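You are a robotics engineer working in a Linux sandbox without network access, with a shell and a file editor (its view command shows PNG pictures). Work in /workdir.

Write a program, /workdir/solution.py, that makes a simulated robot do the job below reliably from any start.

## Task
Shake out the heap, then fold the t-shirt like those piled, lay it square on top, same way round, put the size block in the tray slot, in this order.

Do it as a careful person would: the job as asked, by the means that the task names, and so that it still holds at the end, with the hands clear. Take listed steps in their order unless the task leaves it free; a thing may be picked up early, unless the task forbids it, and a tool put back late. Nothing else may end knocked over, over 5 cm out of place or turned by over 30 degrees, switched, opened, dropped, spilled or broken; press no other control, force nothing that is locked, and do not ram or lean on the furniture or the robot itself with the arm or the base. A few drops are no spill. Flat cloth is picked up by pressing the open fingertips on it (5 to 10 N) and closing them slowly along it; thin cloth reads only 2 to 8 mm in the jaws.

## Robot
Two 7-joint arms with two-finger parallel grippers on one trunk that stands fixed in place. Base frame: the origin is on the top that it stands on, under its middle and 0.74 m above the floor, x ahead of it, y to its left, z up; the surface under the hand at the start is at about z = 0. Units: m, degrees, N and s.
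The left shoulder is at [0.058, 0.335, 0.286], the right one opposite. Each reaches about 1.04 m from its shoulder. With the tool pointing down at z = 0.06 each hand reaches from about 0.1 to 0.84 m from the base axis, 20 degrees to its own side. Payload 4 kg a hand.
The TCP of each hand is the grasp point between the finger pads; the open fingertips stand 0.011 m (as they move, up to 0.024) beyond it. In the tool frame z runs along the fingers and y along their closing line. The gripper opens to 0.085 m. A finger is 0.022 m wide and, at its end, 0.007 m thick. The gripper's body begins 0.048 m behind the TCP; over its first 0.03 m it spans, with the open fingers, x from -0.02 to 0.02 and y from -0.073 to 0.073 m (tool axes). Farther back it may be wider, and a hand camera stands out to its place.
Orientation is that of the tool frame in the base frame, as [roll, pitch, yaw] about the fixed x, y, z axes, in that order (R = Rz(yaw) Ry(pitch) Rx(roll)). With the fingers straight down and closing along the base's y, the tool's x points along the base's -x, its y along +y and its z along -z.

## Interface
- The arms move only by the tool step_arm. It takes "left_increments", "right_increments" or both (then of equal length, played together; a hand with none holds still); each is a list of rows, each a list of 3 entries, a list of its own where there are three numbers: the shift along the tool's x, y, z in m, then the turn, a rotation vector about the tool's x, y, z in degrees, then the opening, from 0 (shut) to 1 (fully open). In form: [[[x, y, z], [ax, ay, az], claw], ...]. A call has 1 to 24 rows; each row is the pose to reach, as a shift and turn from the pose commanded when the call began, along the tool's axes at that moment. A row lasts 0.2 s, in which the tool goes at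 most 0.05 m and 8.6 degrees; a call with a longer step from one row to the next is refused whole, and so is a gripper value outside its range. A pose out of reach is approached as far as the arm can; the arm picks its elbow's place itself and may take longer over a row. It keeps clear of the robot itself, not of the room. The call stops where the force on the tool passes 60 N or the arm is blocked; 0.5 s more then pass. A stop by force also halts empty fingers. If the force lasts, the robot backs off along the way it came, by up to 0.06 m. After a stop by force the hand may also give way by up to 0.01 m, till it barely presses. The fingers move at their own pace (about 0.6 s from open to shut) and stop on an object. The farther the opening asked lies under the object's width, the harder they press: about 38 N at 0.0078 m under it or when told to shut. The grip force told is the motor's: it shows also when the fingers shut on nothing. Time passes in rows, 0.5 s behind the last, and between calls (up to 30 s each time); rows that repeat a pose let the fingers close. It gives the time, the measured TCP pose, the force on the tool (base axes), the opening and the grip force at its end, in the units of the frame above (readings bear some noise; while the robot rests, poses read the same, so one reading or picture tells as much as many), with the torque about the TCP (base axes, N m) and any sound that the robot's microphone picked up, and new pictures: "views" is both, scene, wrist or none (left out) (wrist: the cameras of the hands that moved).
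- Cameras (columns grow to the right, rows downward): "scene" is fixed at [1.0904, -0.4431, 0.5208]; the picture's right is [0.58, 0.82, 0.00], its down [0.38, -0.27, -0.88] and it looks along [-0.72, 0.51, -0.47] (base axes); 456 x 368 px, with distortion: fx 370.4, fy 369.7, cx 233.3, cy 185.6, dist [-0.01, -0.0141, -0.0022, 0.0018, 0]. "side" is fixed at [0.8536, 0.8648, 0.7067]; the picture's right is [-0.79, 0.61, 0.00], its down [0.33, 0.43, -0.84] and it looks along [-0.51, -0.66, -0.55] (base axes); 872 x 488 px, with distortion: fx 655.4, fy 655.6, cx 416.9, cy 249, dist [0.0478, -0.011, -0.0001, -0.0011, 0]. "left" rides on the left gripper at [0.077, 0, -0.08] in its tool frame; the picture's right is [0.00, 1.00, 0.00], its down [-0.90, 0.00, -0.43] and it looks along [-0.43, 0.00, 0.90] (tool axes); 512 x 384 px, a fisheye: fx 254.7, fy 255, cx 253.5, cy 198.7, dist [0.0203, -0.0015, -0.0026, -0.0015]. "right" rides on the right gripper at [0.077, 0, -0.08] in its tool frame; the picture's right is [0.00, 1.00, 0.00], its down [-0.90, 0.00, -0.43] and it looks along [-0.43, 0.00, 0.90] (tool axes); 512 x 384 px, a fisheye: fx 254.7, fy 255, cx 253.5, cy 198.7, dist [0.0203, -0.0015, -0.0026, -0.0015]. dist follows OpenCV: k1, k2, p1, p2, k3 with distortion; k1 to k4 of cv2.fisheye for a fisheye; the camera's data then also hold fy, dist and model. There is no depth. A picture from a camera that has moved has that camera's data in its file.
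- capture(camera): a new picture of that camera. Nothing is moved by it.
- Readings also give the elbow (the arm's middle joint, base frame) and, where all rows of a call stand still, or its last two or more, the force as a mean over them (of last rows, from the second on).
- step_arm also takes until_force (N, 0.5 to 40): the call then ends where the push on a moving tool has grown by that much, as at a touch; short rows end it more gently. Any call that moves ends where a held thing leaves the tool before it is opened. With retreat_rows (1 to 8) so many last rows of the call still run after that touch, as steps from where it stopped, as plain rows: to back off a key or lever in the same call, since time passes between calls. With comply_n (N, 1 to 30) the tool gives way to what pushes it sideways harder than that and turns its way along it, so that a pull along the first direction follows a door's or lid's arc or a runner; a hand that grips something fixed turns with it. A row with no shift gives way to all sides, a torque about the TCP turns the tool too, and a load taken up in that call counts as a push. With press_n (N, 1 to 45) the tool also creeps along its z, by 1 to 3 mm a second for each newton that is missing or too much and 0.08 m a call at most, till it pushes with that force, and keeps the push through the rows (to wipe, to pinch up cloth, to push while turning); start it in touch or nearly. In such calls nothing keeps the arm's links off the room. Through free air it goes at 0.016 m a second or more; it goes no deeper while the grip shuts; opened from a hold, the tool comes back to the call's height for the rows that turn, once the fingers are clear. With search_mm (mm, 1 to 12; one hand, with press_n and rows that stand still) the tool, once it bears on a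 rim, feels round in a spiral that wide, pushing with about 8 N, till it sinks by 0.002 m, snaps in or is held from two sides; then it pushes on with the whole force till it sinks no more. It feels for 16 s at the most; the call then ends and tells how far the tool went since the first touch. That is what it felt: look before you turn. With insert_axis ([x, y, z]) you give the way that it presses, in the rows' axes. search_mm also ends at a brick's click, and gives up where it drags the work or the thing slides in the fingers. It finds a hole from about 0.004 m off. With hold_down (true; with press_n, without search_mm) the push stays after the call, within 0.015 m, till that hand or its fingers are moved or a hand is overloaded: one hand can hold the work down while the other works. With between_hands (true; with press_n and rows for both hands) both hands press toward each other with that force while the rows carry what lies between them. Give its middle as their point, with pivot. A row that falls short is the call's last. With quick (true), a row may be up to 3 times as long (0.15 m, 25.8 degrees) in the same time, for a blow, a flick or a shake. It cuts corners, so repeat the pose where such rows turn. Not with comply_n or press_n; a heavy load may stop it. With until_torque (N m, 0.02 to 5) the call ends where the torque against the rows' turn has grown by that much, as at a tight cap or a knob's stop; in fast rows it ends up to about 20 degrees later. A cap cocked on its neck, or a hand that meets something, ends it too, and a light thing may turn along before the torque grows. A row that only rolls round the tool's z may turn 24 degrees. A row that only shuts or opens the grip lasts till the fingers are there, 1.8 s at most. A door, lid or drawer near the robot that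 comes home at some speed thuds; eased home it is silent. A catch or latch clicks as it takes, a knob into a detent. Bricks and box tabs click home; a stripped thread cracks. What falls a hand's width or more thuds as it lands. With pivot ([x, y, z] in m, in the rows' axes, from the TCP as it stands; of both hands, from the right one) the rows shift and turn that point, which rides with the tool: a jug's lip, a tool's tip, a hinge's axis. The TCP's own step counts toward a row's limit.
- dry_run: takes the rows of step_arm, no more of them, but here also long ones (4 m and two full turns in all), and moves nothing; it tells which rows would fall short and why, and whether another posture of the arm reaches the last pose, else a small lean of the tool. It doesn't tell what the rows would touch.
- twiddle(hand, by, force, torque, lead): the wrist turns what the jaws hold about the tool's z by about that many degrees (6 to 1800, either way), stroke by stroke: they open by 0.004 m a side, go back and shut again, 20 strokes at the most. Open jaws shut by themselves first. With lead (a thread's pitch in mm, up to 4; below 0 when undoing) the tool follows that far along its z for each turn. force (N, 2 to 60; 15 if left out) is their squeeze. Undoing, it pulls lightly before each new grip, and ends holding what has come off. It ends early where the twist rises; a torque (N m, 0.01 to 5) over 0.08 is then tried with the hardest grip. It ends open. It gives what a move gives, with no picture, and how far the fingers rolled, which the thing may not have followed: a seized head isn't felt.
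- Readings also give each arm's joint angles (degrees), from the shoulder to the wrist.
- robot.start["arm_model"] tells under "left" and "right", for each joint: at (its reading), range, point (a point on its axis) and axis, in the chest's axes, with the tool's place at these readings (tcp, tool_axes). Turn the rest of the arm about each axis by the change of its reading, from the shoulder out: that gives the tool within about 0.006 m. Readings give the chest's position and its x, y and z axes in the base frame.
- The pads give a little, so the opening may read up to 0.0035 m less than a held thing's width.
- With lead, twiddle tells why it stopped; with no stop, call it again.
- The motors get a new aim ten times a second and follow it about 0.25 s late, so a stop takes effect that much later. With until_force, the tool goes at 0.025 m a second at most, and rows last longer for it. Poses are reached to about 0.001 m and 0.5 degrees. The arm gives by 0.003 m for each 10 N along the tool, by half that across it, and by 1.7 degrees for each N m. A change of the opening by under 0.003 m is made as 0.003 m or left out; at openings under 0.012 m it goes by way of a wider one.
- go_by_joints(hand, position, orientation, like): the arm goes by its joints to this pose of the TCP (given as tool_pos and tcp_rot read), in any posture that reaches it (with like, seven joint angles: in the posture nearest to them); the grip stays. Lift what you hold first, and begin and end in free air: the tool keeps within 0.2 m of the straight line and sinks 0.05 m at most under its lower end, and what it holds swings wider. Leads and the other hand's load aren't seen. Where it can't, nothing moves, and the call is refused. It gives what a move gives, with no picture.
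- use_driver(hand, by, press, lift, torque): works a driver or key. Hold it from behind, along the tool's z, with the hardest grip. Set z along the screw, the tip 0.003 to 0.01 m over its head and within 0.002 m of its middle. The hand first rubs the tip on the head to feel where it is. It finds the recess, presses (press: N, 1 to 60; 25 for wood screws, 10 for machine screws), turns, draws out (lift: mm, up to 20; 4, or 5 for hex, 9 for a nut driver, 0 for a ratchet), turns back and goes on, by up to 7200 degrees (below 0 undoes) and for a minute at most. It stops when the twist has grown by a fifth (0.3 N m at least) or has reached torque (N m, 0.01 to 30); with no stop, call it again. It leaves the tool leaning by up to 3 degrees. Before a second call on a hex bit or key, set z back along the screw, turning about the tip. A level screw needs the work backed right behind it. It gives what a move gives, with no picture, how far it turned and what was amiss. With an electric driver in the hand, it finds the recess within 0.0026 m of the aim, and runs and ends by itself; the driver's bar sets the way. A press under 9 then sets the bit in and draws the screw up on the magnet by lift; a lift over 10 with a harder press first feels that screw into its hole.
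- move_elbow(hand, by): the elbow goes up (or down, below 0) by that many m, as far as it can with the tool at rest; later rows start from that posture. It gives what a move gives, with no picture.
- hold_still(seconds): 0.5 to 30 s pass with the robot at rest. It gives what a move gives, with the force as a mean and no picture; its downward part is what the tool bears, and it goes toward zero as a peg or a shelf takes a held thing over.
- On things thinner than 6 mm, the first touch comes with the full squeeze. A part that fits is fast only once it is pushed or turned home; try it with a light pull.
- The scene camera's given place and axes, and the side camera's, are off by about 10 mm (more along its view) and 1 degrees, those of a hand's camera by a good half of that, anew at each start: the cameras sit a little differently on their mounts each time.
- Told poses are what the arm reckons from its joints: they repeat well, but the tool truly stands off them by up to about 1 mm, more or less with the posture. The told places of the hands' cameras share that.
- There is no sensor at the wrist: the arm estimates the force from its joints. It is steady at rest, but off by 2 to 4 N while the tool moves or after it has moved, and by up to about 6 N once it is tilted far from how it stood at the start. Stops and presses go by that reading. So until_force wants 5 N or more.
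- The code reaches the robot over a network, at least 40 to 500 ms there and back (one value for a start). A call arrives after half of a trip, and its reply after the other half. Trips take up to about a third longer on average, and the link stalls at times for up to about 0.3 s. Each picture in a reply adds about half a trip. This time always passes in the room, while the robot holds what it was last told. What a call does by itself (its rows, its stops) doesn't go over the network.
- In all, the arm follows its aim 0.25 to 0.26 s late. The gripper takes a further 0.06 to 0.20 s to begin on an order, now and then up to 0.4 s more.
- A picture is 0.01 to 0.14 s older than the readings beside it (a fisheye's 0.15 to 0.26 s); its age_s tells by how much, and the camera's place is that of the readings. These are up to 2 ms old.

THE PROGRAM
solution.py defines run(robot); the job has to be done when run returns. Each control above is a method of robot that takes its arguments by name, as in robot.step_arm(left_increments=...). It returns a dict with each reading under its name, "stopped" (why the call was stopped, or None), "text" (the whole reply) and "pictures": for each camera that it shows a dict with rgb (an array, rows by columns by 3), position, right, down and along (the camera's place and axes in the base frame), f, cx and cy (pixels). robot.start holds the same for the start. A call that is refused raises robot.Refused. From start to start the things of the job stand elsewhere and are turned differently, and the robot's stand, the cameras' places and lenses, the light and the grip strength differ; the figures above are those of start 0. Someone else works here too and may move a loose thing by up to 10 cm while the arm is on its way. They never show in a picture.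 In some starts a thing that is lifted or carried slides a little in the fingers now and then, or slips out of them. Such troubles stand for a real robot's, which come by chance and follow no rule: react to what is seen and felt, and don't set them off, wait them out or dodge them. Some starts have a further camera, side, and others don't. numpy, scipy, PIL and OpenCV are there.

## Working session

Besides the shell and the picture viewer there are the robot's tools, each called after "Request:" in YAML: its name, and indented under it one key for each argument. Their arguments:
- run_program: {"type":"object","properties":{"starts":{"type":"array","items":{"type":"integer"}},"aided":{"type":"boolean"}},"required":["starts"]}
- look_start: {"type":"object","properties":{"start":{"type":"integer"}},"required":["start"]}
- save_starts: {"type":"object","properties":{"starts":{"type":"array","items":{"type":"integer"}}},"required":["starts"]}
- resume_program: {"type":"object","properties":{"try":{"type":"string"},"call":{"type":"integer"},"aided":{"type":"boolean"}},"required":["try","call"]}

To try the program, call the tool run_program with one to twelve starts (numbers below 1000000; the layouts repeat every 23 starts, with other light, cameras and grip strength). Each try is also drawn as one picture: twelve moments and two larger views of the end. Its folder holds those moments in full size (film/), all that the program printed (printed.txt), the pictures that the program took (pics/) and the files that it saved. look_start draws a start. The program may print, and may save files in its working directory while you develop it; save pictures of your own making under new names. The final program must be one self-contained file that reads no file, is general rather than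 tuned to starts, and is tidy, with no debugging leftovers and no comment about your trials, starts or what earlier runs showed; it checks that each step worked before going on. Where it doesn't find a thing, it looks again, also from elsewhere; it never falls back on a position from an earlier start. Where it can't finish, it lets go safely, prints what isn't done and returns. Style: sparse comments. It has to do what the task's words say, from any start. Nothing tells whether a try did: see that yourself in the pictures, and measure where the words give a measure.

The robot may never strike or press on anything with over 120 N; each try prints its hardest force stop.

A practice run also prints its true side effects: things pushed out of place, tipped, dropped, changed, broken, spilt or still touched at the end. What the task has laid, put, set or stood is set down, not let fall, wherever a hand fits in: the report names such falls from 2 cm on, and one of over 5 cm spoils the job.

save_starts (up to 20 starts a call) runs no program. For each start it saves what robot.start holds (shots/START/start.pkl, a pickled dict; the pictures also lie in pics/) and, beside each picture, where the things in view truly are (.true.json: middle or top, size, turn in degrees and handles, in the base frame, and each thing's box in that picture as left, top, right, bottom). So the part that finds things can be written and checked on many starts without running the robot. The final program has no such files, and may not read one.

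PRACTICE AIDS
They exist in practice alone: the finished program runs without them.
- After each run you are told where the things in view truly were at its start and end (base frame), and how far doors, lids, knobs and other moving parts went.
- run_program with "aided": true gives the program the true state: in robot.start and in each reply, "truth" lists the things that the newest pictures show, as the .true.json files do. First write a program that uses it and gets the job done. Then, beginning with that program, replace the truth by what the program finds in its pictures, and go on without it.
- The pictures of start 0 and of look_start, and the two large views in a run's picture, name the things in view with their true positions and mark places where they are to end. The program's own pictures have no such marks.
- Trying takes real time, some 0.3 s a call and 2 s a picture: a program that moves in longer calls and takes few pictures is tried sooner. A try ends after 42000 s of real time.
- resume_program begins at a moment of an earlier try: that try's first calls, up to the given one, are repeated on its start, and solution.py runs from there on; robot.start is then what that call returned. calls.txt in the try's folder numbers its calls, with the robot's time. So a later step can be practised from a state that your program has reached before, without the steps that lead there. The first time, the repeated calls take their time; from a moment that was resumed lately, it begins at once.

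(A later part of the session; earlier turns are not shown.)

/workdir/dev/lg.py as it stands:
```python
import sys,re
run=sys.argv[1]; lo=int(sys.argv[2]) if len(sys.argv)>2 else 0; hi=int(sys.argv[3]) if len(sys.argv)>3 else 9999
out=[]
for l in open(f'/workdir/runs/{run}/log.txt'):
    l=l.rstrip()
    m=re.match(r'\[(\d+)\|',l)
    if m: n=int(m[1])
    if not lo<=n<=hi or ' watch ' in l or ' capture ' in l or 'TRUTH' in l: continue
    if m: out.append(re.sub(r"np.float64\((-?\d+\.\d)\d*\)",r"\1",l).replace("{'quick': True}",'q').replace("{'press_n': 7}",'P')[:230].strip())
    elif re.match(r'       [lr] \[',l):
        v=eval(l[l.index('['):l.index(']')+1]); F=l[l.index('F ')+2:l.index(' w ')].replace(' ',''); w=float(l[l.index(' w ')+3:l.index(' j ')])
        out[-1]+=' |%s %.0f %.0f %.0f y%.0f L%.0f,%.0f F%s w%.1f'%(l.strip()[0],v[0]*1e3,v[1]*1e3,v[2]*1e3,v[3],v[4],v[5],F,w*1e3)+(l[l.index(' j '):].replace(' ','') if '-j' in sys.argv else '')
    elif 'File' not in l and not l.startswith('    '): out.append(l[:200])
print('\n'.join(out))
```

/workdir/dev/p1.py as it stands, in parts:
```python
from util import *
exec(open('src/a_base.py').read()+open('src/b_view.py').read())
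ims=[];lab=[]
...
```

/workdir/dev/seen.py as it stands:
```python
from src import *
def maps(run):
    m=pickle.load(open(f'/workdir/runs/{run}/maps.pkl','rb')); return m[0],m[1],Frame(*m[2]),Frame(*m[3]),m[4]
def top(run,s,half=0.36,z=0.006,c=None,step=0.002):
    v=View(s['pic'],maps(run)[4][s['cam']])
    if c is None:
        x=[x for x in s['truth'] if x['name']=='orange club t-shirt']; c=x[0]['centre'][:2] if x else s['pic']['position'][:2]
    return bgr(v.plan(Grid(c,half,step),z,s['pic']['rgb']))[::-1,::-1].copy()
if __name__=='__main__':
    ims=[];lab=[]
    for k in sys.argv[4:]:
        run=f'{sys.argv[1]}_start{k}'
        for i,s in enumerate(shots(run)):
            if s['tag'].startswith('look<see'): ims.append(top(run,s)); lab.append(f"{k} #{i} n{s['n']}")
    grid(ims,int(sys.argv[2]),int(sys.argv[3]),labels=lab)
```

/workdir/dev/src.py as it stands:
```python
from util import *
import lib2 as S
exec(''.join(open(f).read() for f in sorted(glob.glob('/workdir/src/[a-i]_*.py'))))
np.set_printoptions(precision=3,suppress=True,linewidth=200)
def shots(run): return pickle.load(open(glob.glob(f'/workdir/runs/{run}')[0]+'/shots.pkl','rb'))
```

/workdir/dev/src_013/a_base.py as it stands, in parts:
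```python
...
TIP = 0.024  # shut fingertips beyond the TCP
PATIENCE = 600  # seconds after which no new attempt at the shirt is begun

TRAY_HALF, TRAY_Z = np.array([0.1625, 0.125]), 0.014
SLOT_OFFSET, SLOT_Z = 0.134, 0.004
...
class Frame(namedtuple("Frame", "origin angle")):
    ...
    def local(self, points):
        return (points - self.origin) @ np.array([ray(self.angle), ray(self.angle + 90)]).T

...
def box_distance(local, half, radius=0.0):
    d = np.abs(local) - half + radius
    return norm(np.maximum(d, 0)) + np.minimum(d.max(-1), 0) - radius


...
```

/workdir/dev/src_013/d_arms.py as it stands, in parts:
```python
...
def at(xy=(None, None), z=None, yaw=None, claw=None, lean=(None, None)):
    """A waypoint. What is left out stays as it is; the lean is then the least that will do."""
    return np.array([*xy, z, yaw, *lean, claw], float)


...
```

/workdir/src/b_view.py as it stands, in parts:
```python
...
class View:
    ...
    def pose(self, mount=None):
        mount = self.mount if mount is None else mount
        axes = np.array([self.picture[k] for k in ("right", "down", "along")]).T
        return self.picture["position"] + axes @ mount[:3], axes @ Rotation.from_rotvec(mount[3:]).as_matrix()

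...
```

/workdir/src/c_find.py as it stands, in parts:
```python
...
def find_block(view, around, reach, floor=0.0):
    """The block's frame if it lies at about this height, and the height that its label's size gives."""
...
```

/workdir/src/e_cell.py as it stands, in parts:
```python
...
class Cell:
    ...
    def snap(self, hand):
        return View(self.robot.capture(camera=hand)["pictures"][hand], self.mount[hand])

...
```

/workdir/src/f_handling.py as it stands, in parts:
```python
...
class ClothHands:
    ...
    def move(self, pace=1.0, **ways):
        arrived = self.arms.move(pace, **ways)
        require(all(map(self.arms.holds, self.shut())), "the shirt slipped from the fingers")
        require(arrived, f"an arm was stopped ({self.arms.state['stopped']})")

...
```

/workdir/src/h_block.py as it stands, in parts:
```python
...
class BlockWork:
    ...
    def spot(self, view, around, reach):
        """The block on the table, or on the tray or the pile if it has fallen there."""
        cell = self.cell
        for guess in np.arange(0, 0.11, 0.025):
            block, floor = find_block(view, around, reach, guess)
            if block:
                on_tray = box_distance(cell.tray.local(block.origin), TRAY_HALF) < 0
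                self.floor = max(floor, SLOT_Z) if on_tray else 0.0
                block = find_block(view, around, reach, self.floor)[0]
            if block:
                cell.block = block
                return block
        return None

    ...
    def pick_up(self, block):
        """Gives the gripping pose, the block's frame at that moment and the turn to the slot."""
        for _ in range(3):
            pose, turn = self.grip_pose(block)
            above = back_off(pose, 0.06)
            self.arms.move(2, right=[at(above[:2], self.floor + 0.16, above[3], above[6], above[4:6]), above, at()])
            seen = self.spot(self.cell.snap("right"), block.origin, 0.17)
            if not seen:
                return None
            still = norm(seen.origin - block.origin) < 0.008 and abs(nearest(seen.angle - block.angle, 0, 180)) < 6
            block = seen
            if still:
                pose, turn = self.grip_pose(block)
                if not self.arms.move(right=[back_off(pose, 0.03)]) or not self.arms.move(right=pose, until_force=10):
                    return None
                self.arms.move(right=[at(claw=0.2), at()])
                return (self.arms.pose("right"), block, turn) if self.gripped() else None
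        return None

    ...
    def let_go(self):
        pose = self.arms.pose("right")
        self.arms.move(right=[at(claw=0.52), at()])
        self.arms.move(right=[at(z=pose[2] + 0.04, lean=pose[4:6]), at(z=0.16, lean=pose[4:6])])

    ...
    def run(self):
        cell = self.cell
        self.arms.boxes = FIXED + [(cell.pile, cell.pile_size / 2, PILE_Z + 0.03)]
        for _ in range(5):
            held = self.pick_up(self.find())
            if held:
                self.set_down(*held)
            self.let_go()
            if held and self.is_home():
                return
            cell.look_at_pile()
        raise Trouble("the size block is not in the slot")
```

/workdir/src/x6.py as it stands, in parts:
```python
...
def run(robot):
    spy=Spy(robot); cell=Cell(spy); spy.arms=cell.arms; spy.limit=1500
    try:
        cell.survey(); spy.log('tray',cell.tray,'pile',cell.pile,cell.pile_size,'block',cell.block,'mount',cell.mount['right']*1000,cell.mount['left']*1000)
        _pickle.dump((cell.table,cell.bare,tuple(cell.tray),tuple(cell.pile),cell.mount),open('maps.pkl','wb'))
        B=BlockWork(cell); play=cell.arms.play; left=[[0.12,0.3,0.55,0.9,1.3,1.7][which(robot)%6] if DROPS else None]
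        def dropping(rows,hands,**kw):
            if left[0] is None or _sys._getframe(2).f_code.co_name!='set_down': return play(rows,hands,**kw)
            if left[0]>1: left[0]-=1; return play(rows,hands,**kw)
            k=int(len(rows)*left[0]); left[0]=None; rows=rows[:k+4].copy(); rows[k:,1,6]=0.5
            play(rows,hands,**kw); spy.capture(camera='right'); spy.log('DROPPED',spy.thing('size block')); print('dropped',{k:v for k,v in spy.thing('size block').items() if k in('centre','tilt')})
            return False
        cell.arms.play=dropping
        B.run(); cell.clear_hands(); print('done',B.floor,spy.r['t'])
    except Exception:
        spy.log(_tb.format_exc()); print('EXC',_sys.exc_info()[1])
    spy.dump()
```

```bash
cd /workdir; cp dev/solution_013.py solution.py; for k in 27 25; do echo == $k; python dev/lg.py 015_start$k 19 100 | grep -v "look<" | cut -c1-210; done
```

```text
== 27
[19|39.9|128]  dropping<look (4) q |l 359 681 361 y-150 L-0,0 F[0.0,-0.2,-0.8] w85.1 |r 279 -169 196 y-143 L0,0 F[-0.3,0.6,0.5] w85.1
[21|42.7|138]  dropping<pick_up (8) q |r 311 -147 70 y-223 L-0,0 F[0.6,0.8,0.8] w52.8
[23|44.0|144]  dropping<pick_up (1) |r 310 -147 41 y-224 L-0,-0 F[0.9,-0.4,0.2] w52.8
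[24|45.8|149]  dropping<pick_up (1) {'until_force': 10} |r 309 -147 11 y-224 L-0,-0 F[1.0,1.5,-0.9] w52.8
[25|47.1|154]  dropping<pick_up (2) |r 310 -146 11 y-224 L-0,0 F[1.7,1.3,-1.9] w33.9
[26|52.1|175]  dropping<set_down (22) |r 680 -16 49 y-90 L-0,-0 F[-1.2,1.3,-1.5] w42.9
[27|52.1|177] DROPPED {'name': 'size block', 'centre': [0.636, -0.014, 0.011], 'size': [0.09, 0.034, 0.022], 'yaw': 72.0, 'tilt': 0, 'foot_top_z': [0.0, 0.022]}
[28|53.4|180]  dropping<let_go (2) |r 680 -16 50 y-90 L0,-0 F[-1.8,0.9,-1.1] w42.9
[29|54.6|182]  dropping<let_go (3) |r 680 -17 160 y-90 L2,1 F[-1.5,-0.9,-0.9] w42.9
[30|56.7|187]  dropping<look (6) q |l 360 680 360 y-150 L-0,0 F[-0.9,0.7,-0.7] w85.1 |r 643 -206 196 y-168 L-0,0 F[-0.2,-0.5,1.3] w85.1
[32|58.5|194]  dropping<look (3) q |l 360 680 360 y-150 L-0,0 F[-0.3,0.8,-0.1] w85.1 |r 525 -206 316 y-165 L-0,0 F[-0.3,-0.6,-1.3] w85.1
[34|61.0|202]  dropping<look (4) q |l 360 681 360 y-150 L-0,0 F[-0.2,1.4,-0.1] w85.1 |r 279 -170 197 y-144 L0,-0 F[1.2,0.4,-0.9] w85.1
[36|63.4|209]  dropping<look (3) q |l 359 679 360 y-150 L0,-0 F[-0.6,0.2,-0.2] w85.1 |r 330 -209 345 y-156 L-0,0 F[0.3,-1.3,-0.6] w85.1
[38|66.3|220]  dropping<look (5) q |l 360 681 360 y-150 L0,-0 F[-1.7,0.2,-0.5] w85.1 |r 349 -220 346 y-86 L-0,-0 F[0.6,0.0,-0.7] w85.1
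[40|70.0|235]  dropping<pick_up (7) q |r 638 -13 69 y-108 L0,-0 F[1.8,-0.6,-0.7] w52.5
[42|71.3|242]  dropping<pick_up (1) |r 636 -16 43 y-108 L0,0 F[0.0,-0.7,1.4] w52.5
[43|74.0|252]  dropping<pick_up (1) {'until_force': 10} |r 635 -18 11 y-108 L-0,-0 F[-1.2,-0.9,-2.2] w52.5
[44|75.4|258]  dropping<pick_up (2) |r 635 -18 10 y-108 L-0,-0 F[-1.2,-1.0,-2.1] w16.3
[45|76.8|262]  dropping<let_go (2) |r 635 -18 10 y-108 L-0,-0 F[-1.1,-1.0,-2.2] w44.5
[46|79.0|268]  dropping<let_go (4) |r 635 -18 159 y-108 L-0,-0 F[0.2,0.6,-0.4] w44.5
[47|80.8|274]  dropping<look (5) q |l 360 680 360 y-150 L0,-0 F[-0.9,1.0,-1.3] w85.1 |r 524 -206 315 y-165 L0,0 F[1.6,-0.9,0.3] w85.1
[49|83.1|285]  dropping<look (4) q |l 359 680 360 y-150 L0,-0 F[-1.0,-0.3,0.6] w85.1 |r 602 -36 196 y-152 L-0,-0 F[-0.2,0.1,1.3] w85.1
[51|85.4|292]  dropping<pick_up (5) q |r 699 57 85 y-110 L4,8 F[0.7,-0.2,4.8] w53.1
[53|86.7|298]  dropping<pick_up (1) |r 686 57 31 y-109 L2,6 F[0.6,-1.2,2.3] w53.1
[54|88.2|302]  dropping<pick_up (1) {'until_force': 10} |r 691 62 8 y-110 L2,6 F[-0.5,-1.7,0.5] w53.1
[55|89.7|309]  dropping<pick_up (2) |r 690 62 8 y-110 L2,6 F[-0.4,-1.6,1.2] w33.9
[56|91.8|317]  dropping<set_down (6) |r 679 -15 47 y-89 L-0,7 F[1.0,-1.0,-0.9] w33.9
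[57|94.0|327]  dropping<set_down (8) |r 680 -201 47 y-90 L-0,7 F[1.5,-0.3,0.2] w33.9
[59|95.0|332]  dropping<set_down (1) |r 680 -200 32 y-89 L-0,7 F[-1.0,0.3,-1.4] w33.9
[60|96.9|339]  dropping<set_down (2) {'until_force': 6} stopped in row 2 (right hand): the force on the tool changed by as much as was asked; the commanded pose now lies on the row's line, as far along as t |r 
[61|98.1|347]  dropping<let_go (2) |r 681 -201 13 y-89 L-2,6 F[0.2,-0.2,-1.3] w43.5
[62|99.5|352]  dropping<let_go (4) |r 681 -201 160 y-89 L-2,6 F[-0.2,1.1,-2.1] w44.0
[63|101.5|358]  dropping<look (6) q |l 360 680 360 y-150 L0,-0 F[-1.1,-0.6,0.7] w85.1 |r 644 -207 196 y-168 L-0,0 F[1.2,0.4,-0.4] w85.1
[65|104.5|368]  dropping<clear_hands (6) q |l 360 680 360 y-150 L0,-0 F[-0.7,0.8,0.1] w85.1 |r 361 -418 362 y-190 L-0,-0 F[0.5,0.1,-0.5] w85.1
== 25
[19|38.5|126]  dropping<look (4) q |l 359 680 359 y-150 L-0,-0 F[0.4,-1.1,2.1] w85.1 |r 290 -182 196 y-147 L-0,-0 F[0.8,0.2,1.6] w85.1
[21|40.8|133]  dropping<pick_up (6) q |r 326 -159 71 y-96 L0,-0 F[-0.1,-0.2,-0.3] w52.8
[23|41.9|139]  dropping<pick_up (1) |r 325 -163 40 y-97 L-0,-0 F[0.3,0.1,0.0] w52.5
[24|43.6|145]  dropping<pick_up (1) {'until_force': 10} |r 325 -162 11 y-96 L0,0 F[1.9,-0.1,-1.0] w52.8
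[25|45.0|150]  dropping<pick_up (2) |r 326 -162 11 y-96 L0,0 F[1.0,-1.1,2.2] w34.0
[26|47.0|156]  dropping<set_down (7) |r 437 -7 49 y-96 L0,0 F[0.6,0.9,-1.1] w42.9
[27|47.0|159] DROPPED {'name': 'size block', 'centre': [0.342, -0.04, 0.011], 'size': [0.09, 0.034, 0.022], 'yaw': 85.0, 'tilt': 0, 'foot_top_z': [0.0, 0.022]}
[28|48.1|162]  dropping<let_go (2) |r 437 -7 49 y-96 L0,0 F[0.6,0.9,-0.9] w42.9
[29|49.4|166]  dropping<let_go (3) |r 437 -7 160 y-97 L-0,0 F[-0.2,0.5,-1.2] w42.9
[30|51.4|172]  dropping<look (6) q |l 360 680 360 y-150 L-0,0 F[-0.6,0.1,0.7] w85.1 |r 648 -230 195 y-170 L0,0 F[1.1,-0.1,-0.6] w85.1
[32|53.1|177]  dropping<look (3) q |l 359 679 360 y-150 L-0,-0 F[0.1,-0.4,-1.4] w85.1 |r 535 -212 317 y-166 L-0,-0 F[-0.5,0.3,-0.5] w85.1
[34|55.5|185]  dropping<look (4) q |l 360 681 360 y-150 L-0,-0 F[0.1,-0.5,-2.7] w85.1 |r 294 -183 196 y-148 L0,-0 F[0.6,0.0,-0.1] w85.1
[36|57.7|192]  dropping<pick_up (6) q |r 341 -36 71 y-95 L-0,0 F[0.9,0.7,-0.6] w53.1
[38|59.0|198]  dropping<pick_up (1) |r 342 -43 40 y-96 L-0,-0 F[-0.8,0.4,0.0] w53.1
[39|60.8|204]  dropping<pick_up (1) {'until_force': 10} |r 343 -43 10 y-95 L-0,0 F[0.8,0.2,-0.1] w53.1
[40|62.2|208]  dropping<pick_up (2) |r 343 -43 10 y-95 L0,0 F[0.9,0.3,0.2] w34.0
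[41|64.9|219]  dropping<set_down (10) |r 707 -39 49 y-97 L0,0 F[0.5,0.7,-0.5] w34.0
[42|67.1|229]  dropping<set_down (8) |r 684 -224 49 y-97 L-0,0 F[0.7,0.4,-1.0] w34.0
[44|68.0|235]  dropping<set_down (1) |r 684 -226 34 y-97 L0,0 F[0.6,0.7,-1.4] w34.0
[45|69.5|241]  dropping<set_down (2) {'until_force': 6} |r 685 -225 15 y-97 L-1,0 F[-0.5,0.2,2.5] w34.0
[46|70.7|247]  dropping<let_go (2) |r 684 -225 12 y-97 L-1,0 F[-0.8,0.6,0.9] w43.6
[47|72.1|253]  dropping<let_go (4) |r 684 -225 161 y-97 L-1,0 F[-0.3,-0.5,1.1] w43.9
[48|73.9|259]  dropping<look (6) q |l 360 680 360 y-150 L-0,0 F[-0.5,-0.3,-1.5] w85.1 |r 648 -230 196 y-171 L-0,0 F[0.1,0.5,-0.6] w84.8
[50|76.7|270]  dropping<clear_hands (5) q |l 359 681 360 y-150 L0,0 F[-0.1,-0.8,-0.2] w85.1 |r 361 -422 360 y-190 L0,-0 F[0.8,0.4,-1.8] w84.8
```

```bash
cd /workdir && python - <<'EOF'
import sys; sys.path.insert(0,'dev')
from seen import *
for k in (27,25,28,35,30,34):
    print('==',k); last=None
    for s in shots(f'015_start{k}'):
        if s['n']<18: continue
        T={x['name']:x for x in s['truth'] or ()}; b=T.get('size block',{})
        print(s['n'],s['tag'][:18],T.get('tray slot',{}).get('top'),b.get('centre'),b.get('yaw'),b.get('tilt'))
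EOF
```

```text
== 27
18 look<look_at_pile [0.681, -0.199, 0.004] [0.312, -0.148, 0.011] -44.0 0
20 look<find [0.681, -0.199, 0.004] [0.312, -0.148, 0.011] -44.0 0
22 pick_up<<module> [0.681, -0.199, 0.004] [0.312, -0.148, 0.011] -44.0 0
27 dropping<set_down [0.681, -0.199, 0.004] [0.636, -0.014, 0.011] 72.0 0
31 look<is_home [0.681, -0.199, 0.004] [0.636, -0.014, 0.011] 72.0 0
33 look<look_at_pile [0.681, -0.199, 0.004] [0.636, -0.014, 0.011] 72.0 0
35 look<find [0.681, -0.199, 0.004] [0.636, -0.014, 0.011] 72.0 0
37 look<find [0.681, -0.199, 0.004] [0.636, -0.014, 0.011] 72.0 0
39 look<find [0.681, -0.199, 0.004] [0.636, -0.014, 0.011] 72.0 0
41 pick_up<<module> [0.681, -0.199, 0.004] [0.636, -0.014, 0.011] 72.0 0
48 look<look_at_pile [0.681, -0.199, 0.004] [0.697, 0.063, 0.011] 70.0 0
50 look<find [0.681, -0.199, 0.004] [0.697, 0.063, 0.011] 70.0 0
52 pick_up<<module> [0.681, -0.199, 0.004] [0.697, 0.063, 0.011] 70.0 0
58 set_down<<module> [0.681, -0.199, 0.004] [0.68, -0.198, 0.049] 90.0 1
64 look<is_home [0.686, -0.199, 0.004] [0.685, -0.198, 0.015] 91.0 0
== 25
18 look<look_at_pile [0.685, -0.224, 0.004] [0.325, -0.16, 0.011] 84.0 0
20 look<find [0.685, -0.224, 0.004] [0.325, -0.16, 0.011] 84.0 0
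22 pick_up<<module> [0.685, -0.224, 0.004] [0.325, -0.16, 0.011] 84.0 0
27 dropping<set_down [0.685, -0.224, 0.004] [0.342, -0.04, 0.011] 85.0 0
31 look<is_home [0.685, -0.224, 0.004] [0.342, -0.04, 0.011] 85.0 0
33 look<look_at_pile [0.685, -0.224, 0.004] [0.342, -0.04, 0.011] 85.0 0
35 look<find [0.685, -0.224, 0.004] [0.342, -0.04, 0.011] 85.0 0
37 pick_up<<module> [0.685, -0.224, 0.004] [0.342, -0.04, 0.011] 85.0 0
43 set_down<<module> [0.685, -0.224, 0.004] [0.685, -0.221, 0.049] 83.0 0
49 look<is_home [0.687, -0.224, 0.004] [0.687, -0.222, 0.015] 83.0 0
== 28
18 look<look_at_pile [0.687, -0.132, 0.004] [0.332, -0.14, 0.011] -91.0 0
20 look<find [0.687, -0.132, 0.004] [0.332, -0.14, 0.011] -91.0 0
22 pick_up<<module> [0.687, -0.132, 0.004] [0.332, -0.14, 0.011] -91.0 0
28 dropping<set_down [0.687, -0.132, 0.004] [0.683, 0.007, 0.02] -64.0 11
32 look<is_home [0.687, -0.132, 0.004] [0.683, 0.007, 0.02] -64.0 11
34 look<look_at_pile [0.687, -0.132, 0.004] [0.683, 0.007, 0.02] -64.0 11
36 look<find [0.687, -0.132, 0.004] [0.683, 0.007, 0.02] -64.0 11
38 pick_up<<module> [0.687, -0.132, 0.004] [0.683, 0.007, 0.02] -64.0 11
44 look<look_at_pile [0.687, -0.132, 0.004] [0.672, 0.011, 0.02] -66.0 11
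46 look<find [0.687, -0.132, 0.004] [0.672, 0.011, 0.02] -66.0 11
48 pick_up<<module> [0.687, -0.132, 0.004] [0.672, 0.011, 0.02] -66.0 11
52 look<look_at_pile [0.687, -0.132, 0.004] [0.672, 0.011, 0.02] -66.0 11
54 look<find [0.687, -0.132, 0.004] [0.672, 0.011, 0.02] -66.0 11
56 pick_up<<module> [0.687, -0.132, 0.004] [0.672, 0.011, 0.02] -66.0 11
60 look<look_at_pile [0.687, -0.132, 0.004] [0.672, 0.011, 0.02] -66.0 11
62 look<find [0.687, -0.132, 0.004] [0.672, 0.011, 0.02] -66.0 11
64 pick_up<<module> [0.687, -0.132, 0.004] [0.672, 0.011, 0.02] -66.0 11
70 set_down<<module> [0.687, -0.132, 0.004] [0.685, -0.128, 0.059] -87.0 12
76 look<is_home [0.687, -0.132, 0.004] [0.685, -0.127, 0.015] -86.0 0
== 35
18 look<look_at_pile [0.685, -0.483, 0.004] [0.317, -0.425, 0.011] 71.0 0
20 look<find [0.685, -0.483, 0.004] [0.317, -0.425, 0.011] 71.0 0
22 pick_up<<module> [0.685, -0.483, 0.004] [0.317, -0.425, 0.011] 71.0 0
28 dropping<set_down [0.685, -0.483, 0.004] [0.685, -0.466, 0.02] 90.0 7
32 look<is_home [0.685, -0.483, 0.004] [0.685, -0.466, 0.02] 90.0 7
34 look<look_at_pile [0.685, -0.483, 0.004] [0.685, -0.466, 0.02] 90.0 7
36 look<find [0.685, -0.483, 0.004] [0.685, -0.466, 0.02] 90.0 7
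38 pick_up<<module> [0.685, -0.483, 0.004] [0.685, -0.466, 0.02] 90.0 7
44 set_down<<module> [0.685, -0.483, 0.004] [0.685, -0.484, 0.045] 91.0 7
48 set_down<<module> [0.685, -0.483, 0.004] [0.685, -0.482, 0.044] 91.0 7
52 set_down<<module> [0.685, -0.483, 0.004] [0.683, -0.482, 0.045] 91.0 6
61 look<is_home [0.685, -0.483, 0.004] [0.597, -0.299, 0.011] 91.0 0
63 look<look_at_pile [0.685, -0.483, 0.004] [0.597, -0.299, 0.011] 91.0 0
65 look<find [0.685, -0.483, 0.004] [0.597, -0.299, 0.011] 91.0 0
67 pick_up<<module> [0.685, -0.483, 0.004] [0.597, -0.299, 0.011] 91.0 0
74 set_down<<module> [0.685, -0.483, 0.004] [0.686, -0.485, 0.049] -89.0 0
80 look<is_home [0.685, -0.483, 0.004] [0.685, -0.485, 0.015] -88.0 0
== 30
18 look<look_at_pile [0.615, -0.452, 0.004] [0.247, -0.489, 0.011] 22.0 0
20 look<find [0.615, -0.452, 0.004] [0.247, -0.489, 0.011] 22.0 0
22 pick_up<<module> [0.615, -0.452, 0.004] [0.247, -0.489, 0.011] 22.0 0
27 dropping<set_down [0.615, -0.452, 0.004] [0.241, -0.411, 0.011] 25.0 0
31 look<is_home [0.615, -0.452, 0.004] [0.241, -0.411, 0.011] 25.0 0
33 look<look_at_pile [0.615, -0.452, 0.004] [0.241, -0.411, 0.011] 25.0 0
35 look<find [0.615, -0.452, 0.004] [0.241, -0.411, 0.011] 25.0 0
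37 pick_up<<module> [0.615, -0.452, 0.004] [0.241, -0.411, 0.011] 25.0 0
44 look<look_at_pile [0.615, -0.452, 0.004] [0.219, -0.321, 0.011] 22.0 0
46 look<find [0.615, -0.452, 0.004] [0.219, -0.321, 0.011] 22.0 0
48 pick_up<<module> [0.615, -0.452, 0.004] [0.219, -0.321, 0.011] 22.0 0
54 set_down<<module> [0.615, -0.452, 0.004] [0.617, -0.454, 0.05] -88.0 0
60 look<is_home [0.615, -0.452, 0.004] [0.617, -0.454, 0.015] -87.0 0
== 34
18 look<look_at_pile [0.673, -0.151, 0.004] [0.298, -0.225, 0.011] -177.0 0
20 look<find [0.673, -0.151, 0.004] [0.298, -0.225, 0.011] -177.0 0
22 pick_up<<module> [0.673, -0.151, 0.004] [0.298, -0.225, 0.011] -177.0 0
28 dropping<set_down [0.673, -0.151, 0.004] [0.679, -0.028, 0.023] -89.0 0
32 look<is_home [0.673, -0.151, 0.004] [0.679, -0.028, 0.023] -89.0 0
34 look<look_at_pile [0.673, -0.151, 0.004] [0.679, -0.028, 0.023] -89.0 0
36 look<find [0.673, -0.151, 0.004] [0.679, -0.028, 0.023] -89.0 0
38 pick_up<<module> [0.673, -0.151, 0.004] [0.679, -0.028, 0.023] -89.0 0
42 look<look_at_pile [0.673, -0.151, 0.004] [0.679, -0.028, 0.023] -89.0 0
44 look<find [0.673, -0.151, 0.004] [0.679, -0.028, 0.023] -89.0 0
46 pick_up<<module> [0.673, -0.151, 0.004] [0.679, -0.028, 0.023] -89.0 0
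52 set_down<<module> [0.673, -0.151, 0.004] [0.675, -0.15, 0.049] -90.0 1
58 look<is_home [0.673, -0.151, 0.004] [0.676, -0.149, 0.015] -90.0 0
```

```bash
cd /workdir && python dev/lg.py 015_start28 36 72 | grep -v "<look " | cut -c1-260 | sed 's/: the force on the tool changed.*|r/ |r/'; python dev/lg.py 015_start34 36 52 | grep -v "<look " | cut -c1-260| sed 's/: the force on the tool changed.*|r/ |r/'; grep -A1 "stopped" runs/015_start28/log.txt | grep " r \[" | cut -c1-100;  grep -A1 "stopped" runs/015_start34/log.txt | grep " r \[" | cut -c1-100
```

```text
[37|62.8|209]  dropping<pick_up (8) q |r 686 7 84 y-66 L1,1 F[0.5,-0.4,4.2] w52.8
[39|64.1|215]  dropping<pick_up (1) |r 672 1 29 y-64 L-1,-0 F[2.1,0.9,2.3] w53.2
[40|65.5|223]  dropping<pick_up (1) {'until_force': 10} stopped in row 1 (right hand) |r 677 4 26 y-64 L1,0 F[0.0,1.3,1.4] w53.2
[41|66.8|229]  dropping<let_go (2) |r 677 4 25 y-64 L0,0 F[-0.4,0.6,-0.1] w43.9
[42|68.1|233]  dropping<let_go (3) |r 677 4 160 y-64 L2,2 F[0.3,0.5,0.0] w43.9
[47|75.5|258]  dropping<pick_up (8) q |r 671 10 73 y-67 L0,0 F[-0.2,0.0,-1.3] w53.2
[49|77.6|266]  dropping<let_go (2) |r 671 11 70 y-67 L-0,0 F[-1.2,0.9,-0.1] w44.5
[50|78.9|269]  dropping<let_go (3) |r 671 11 161 y-67 L2,2 F[-1.0,1.0,0.0] w44.5
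[55|86.3|295]  dropping<pick_up (8) q |r 669 10 70 y-66 L0,-0 F[0.4,0.8,-0.3] w52.4
[57|88.5|302]  dropping<let_go (2) |r 670 10 70 y-67 L0,-0 F[-0.1,0.9,0.6] w44.5
[58|89.7|305]  dropping<let_go (3) |r 670 10 161 y-67 L2,1 F[0.6,0.9,-1.0] w44.5
[63|97.1|328]  dropping<pick_up (8) q |r 671 10 75 y-67 L0,-0 F[0.1,1.8,-0.7] w53.2
[65|99.2|335]  dropping<pick_up (1) |r 668 5 37 y-65 L-0,0 F[0.2,0.2,0.2] w53.2
[66|101.7|341]  dropping<pick_up (1) {'until_force': 10} |r 666 5 11 y-65 L0,-0 F[-0.4,0.3,-1.2] w53.2
[67|102.9|345]  dropping<pick_up (2) |r 666 5 11 y-65 L0,-0 F[-0.7,0.3,-0.8] w34.1
[68|104.6|353]  dropping<set_down (5) |r 673 53 49 y-86 L2,1 F[-0.3,1.4,-0.7] w34.1
[69|106.9|363]  dropping<set_down (8) |r 686 -133 50 y-86 L0,-0 F[-0.3,0.7,-0.9] w34.1
[71|107.9|368]  dropping<set_down (1) |r 687 -135 36 y-86 L0,-0 F[-0.5,1.1,0.2] w34.1
[72|109.8|374]  dropping<set_down (2) {'until_force': 6} stopped in row 2 (right hand) |r 687 -135 14 y-86 L0,0 F[-0.3,0.8,1.3] w34.1
[37|63.0|218]  dropping<pick_up (7) q |r 681 -29 84 y-90 L0,-0 F[-0.4,-0.4,0.1] w52.8
[39|65.7|229]  dropping<let_go (2) |r 681 -29 85 y-90 L-0,-0 F[-0.8,-0.1,0.0] w44.0
[40|66.7|232]  dropping<let_go (2) |r 681 -29 160 y-90 L1,0 F[0.2,0.8,1.0] w44.0
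[45|73.3|261]  dropping<pick_up (7) q |r 681 -27 85 y-89 L0,0 F[-0.3,0.9,0.5] w53.2
[47|74.6|267]  dropping<pick_up (1) |r 681 -29 52 y-90 L-0,-0 F[0.1,1.8,-0.6] w53.2
[48|76.3|273]  dropping<pick_up (1) {'until_force': 10} |r 683 -28 23 y-90 L0,0 F[0.6,0.5,0.8] w53.2
[49|77.7|279]  dropping<pick_up (2) |r 682 -28 23 y-90 L0,0 F[0.3,0.1,-0.2] w34.0
[50|79.1|285]  dropping<set_down (4) |r 675 35 48 y-90 L1,0 F[-0.4,1.8,0.6] w34.0
[51|81.3|296]  dropping<set_down (8) |r 675 -150 49 y-90 L-0,0 F[-0.2,-0.2,0.0] w34.0
       r [0.677, 0.004, 0.026, -63.601, 0.583, 0.401, 0.62] F [0.0, 1.3, 1.4] w 0.0532 j [19, 74, -4
       r [0.687, -0.135, 0.014, -85.5, 0.399, 0.031, 0.2] F [-0.3, 0.8, 1.3] w 0.0341 j [6, 66, -32,
```

```bash
cd /workdir && python - <<'EOF'
def sub(f,a,b):
    s=open(f).read(); assert s.count(a)==1,(f,a,s.count(a)); open(f,'w').write(s.replace(a,b))
sub('src/h_block.py','''            seen = self.spot(self.cell.snap("right"), block.origin, 0.17)
            if not seen:
                return None
''','''            seen = self.spot(self.cell.snap("right"), block.origin, 0.17) or block
''')
sub('src/h_block.py','''        self.arms.move(right=[at(claw=0.52), at()])
''','''        self.arms.move(right=[at(z=pose[2] + 0.003, claw=0.52, lean=pose[4:6]), at()])
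''')
sub('src/h_block.py','''        for _ in range(5):
            held''','''        for _ in range(6):
            held''')
sub('src/h_block.py','''                on_tray = box_distance(cell.tray.local(block.origin), TRAY_HALF) < 0
                self.floor = max(floor, SLOT_Z) if on_tray else 0.0
                block = find_block(view, around, reach, self.floor)[0]
            if block:
                cell.block = block
''','''                on_tray = box_distance(cell.tray.local(block.origin), TRAY_HALF) < 0.012
                floor = max(floor, SLOT_Z) if on_tray else 0.0
                block = find_block(view, around, reach, floor)[0]
            if block:
                cell.block, self.floor = block, floor
''')
sub('src/a_base.py','PATIENCE = 600','PATIENCE = 750')
EOF
sed -i 's/\[0.12,0.3,0.55,0.9,1.3,1.7\]/[None,1.1,0.65,1.45,None,1.25]/' src/x6.py && ./mk.sh x6 && python -c "import solution"
```

```text
(no output)
```

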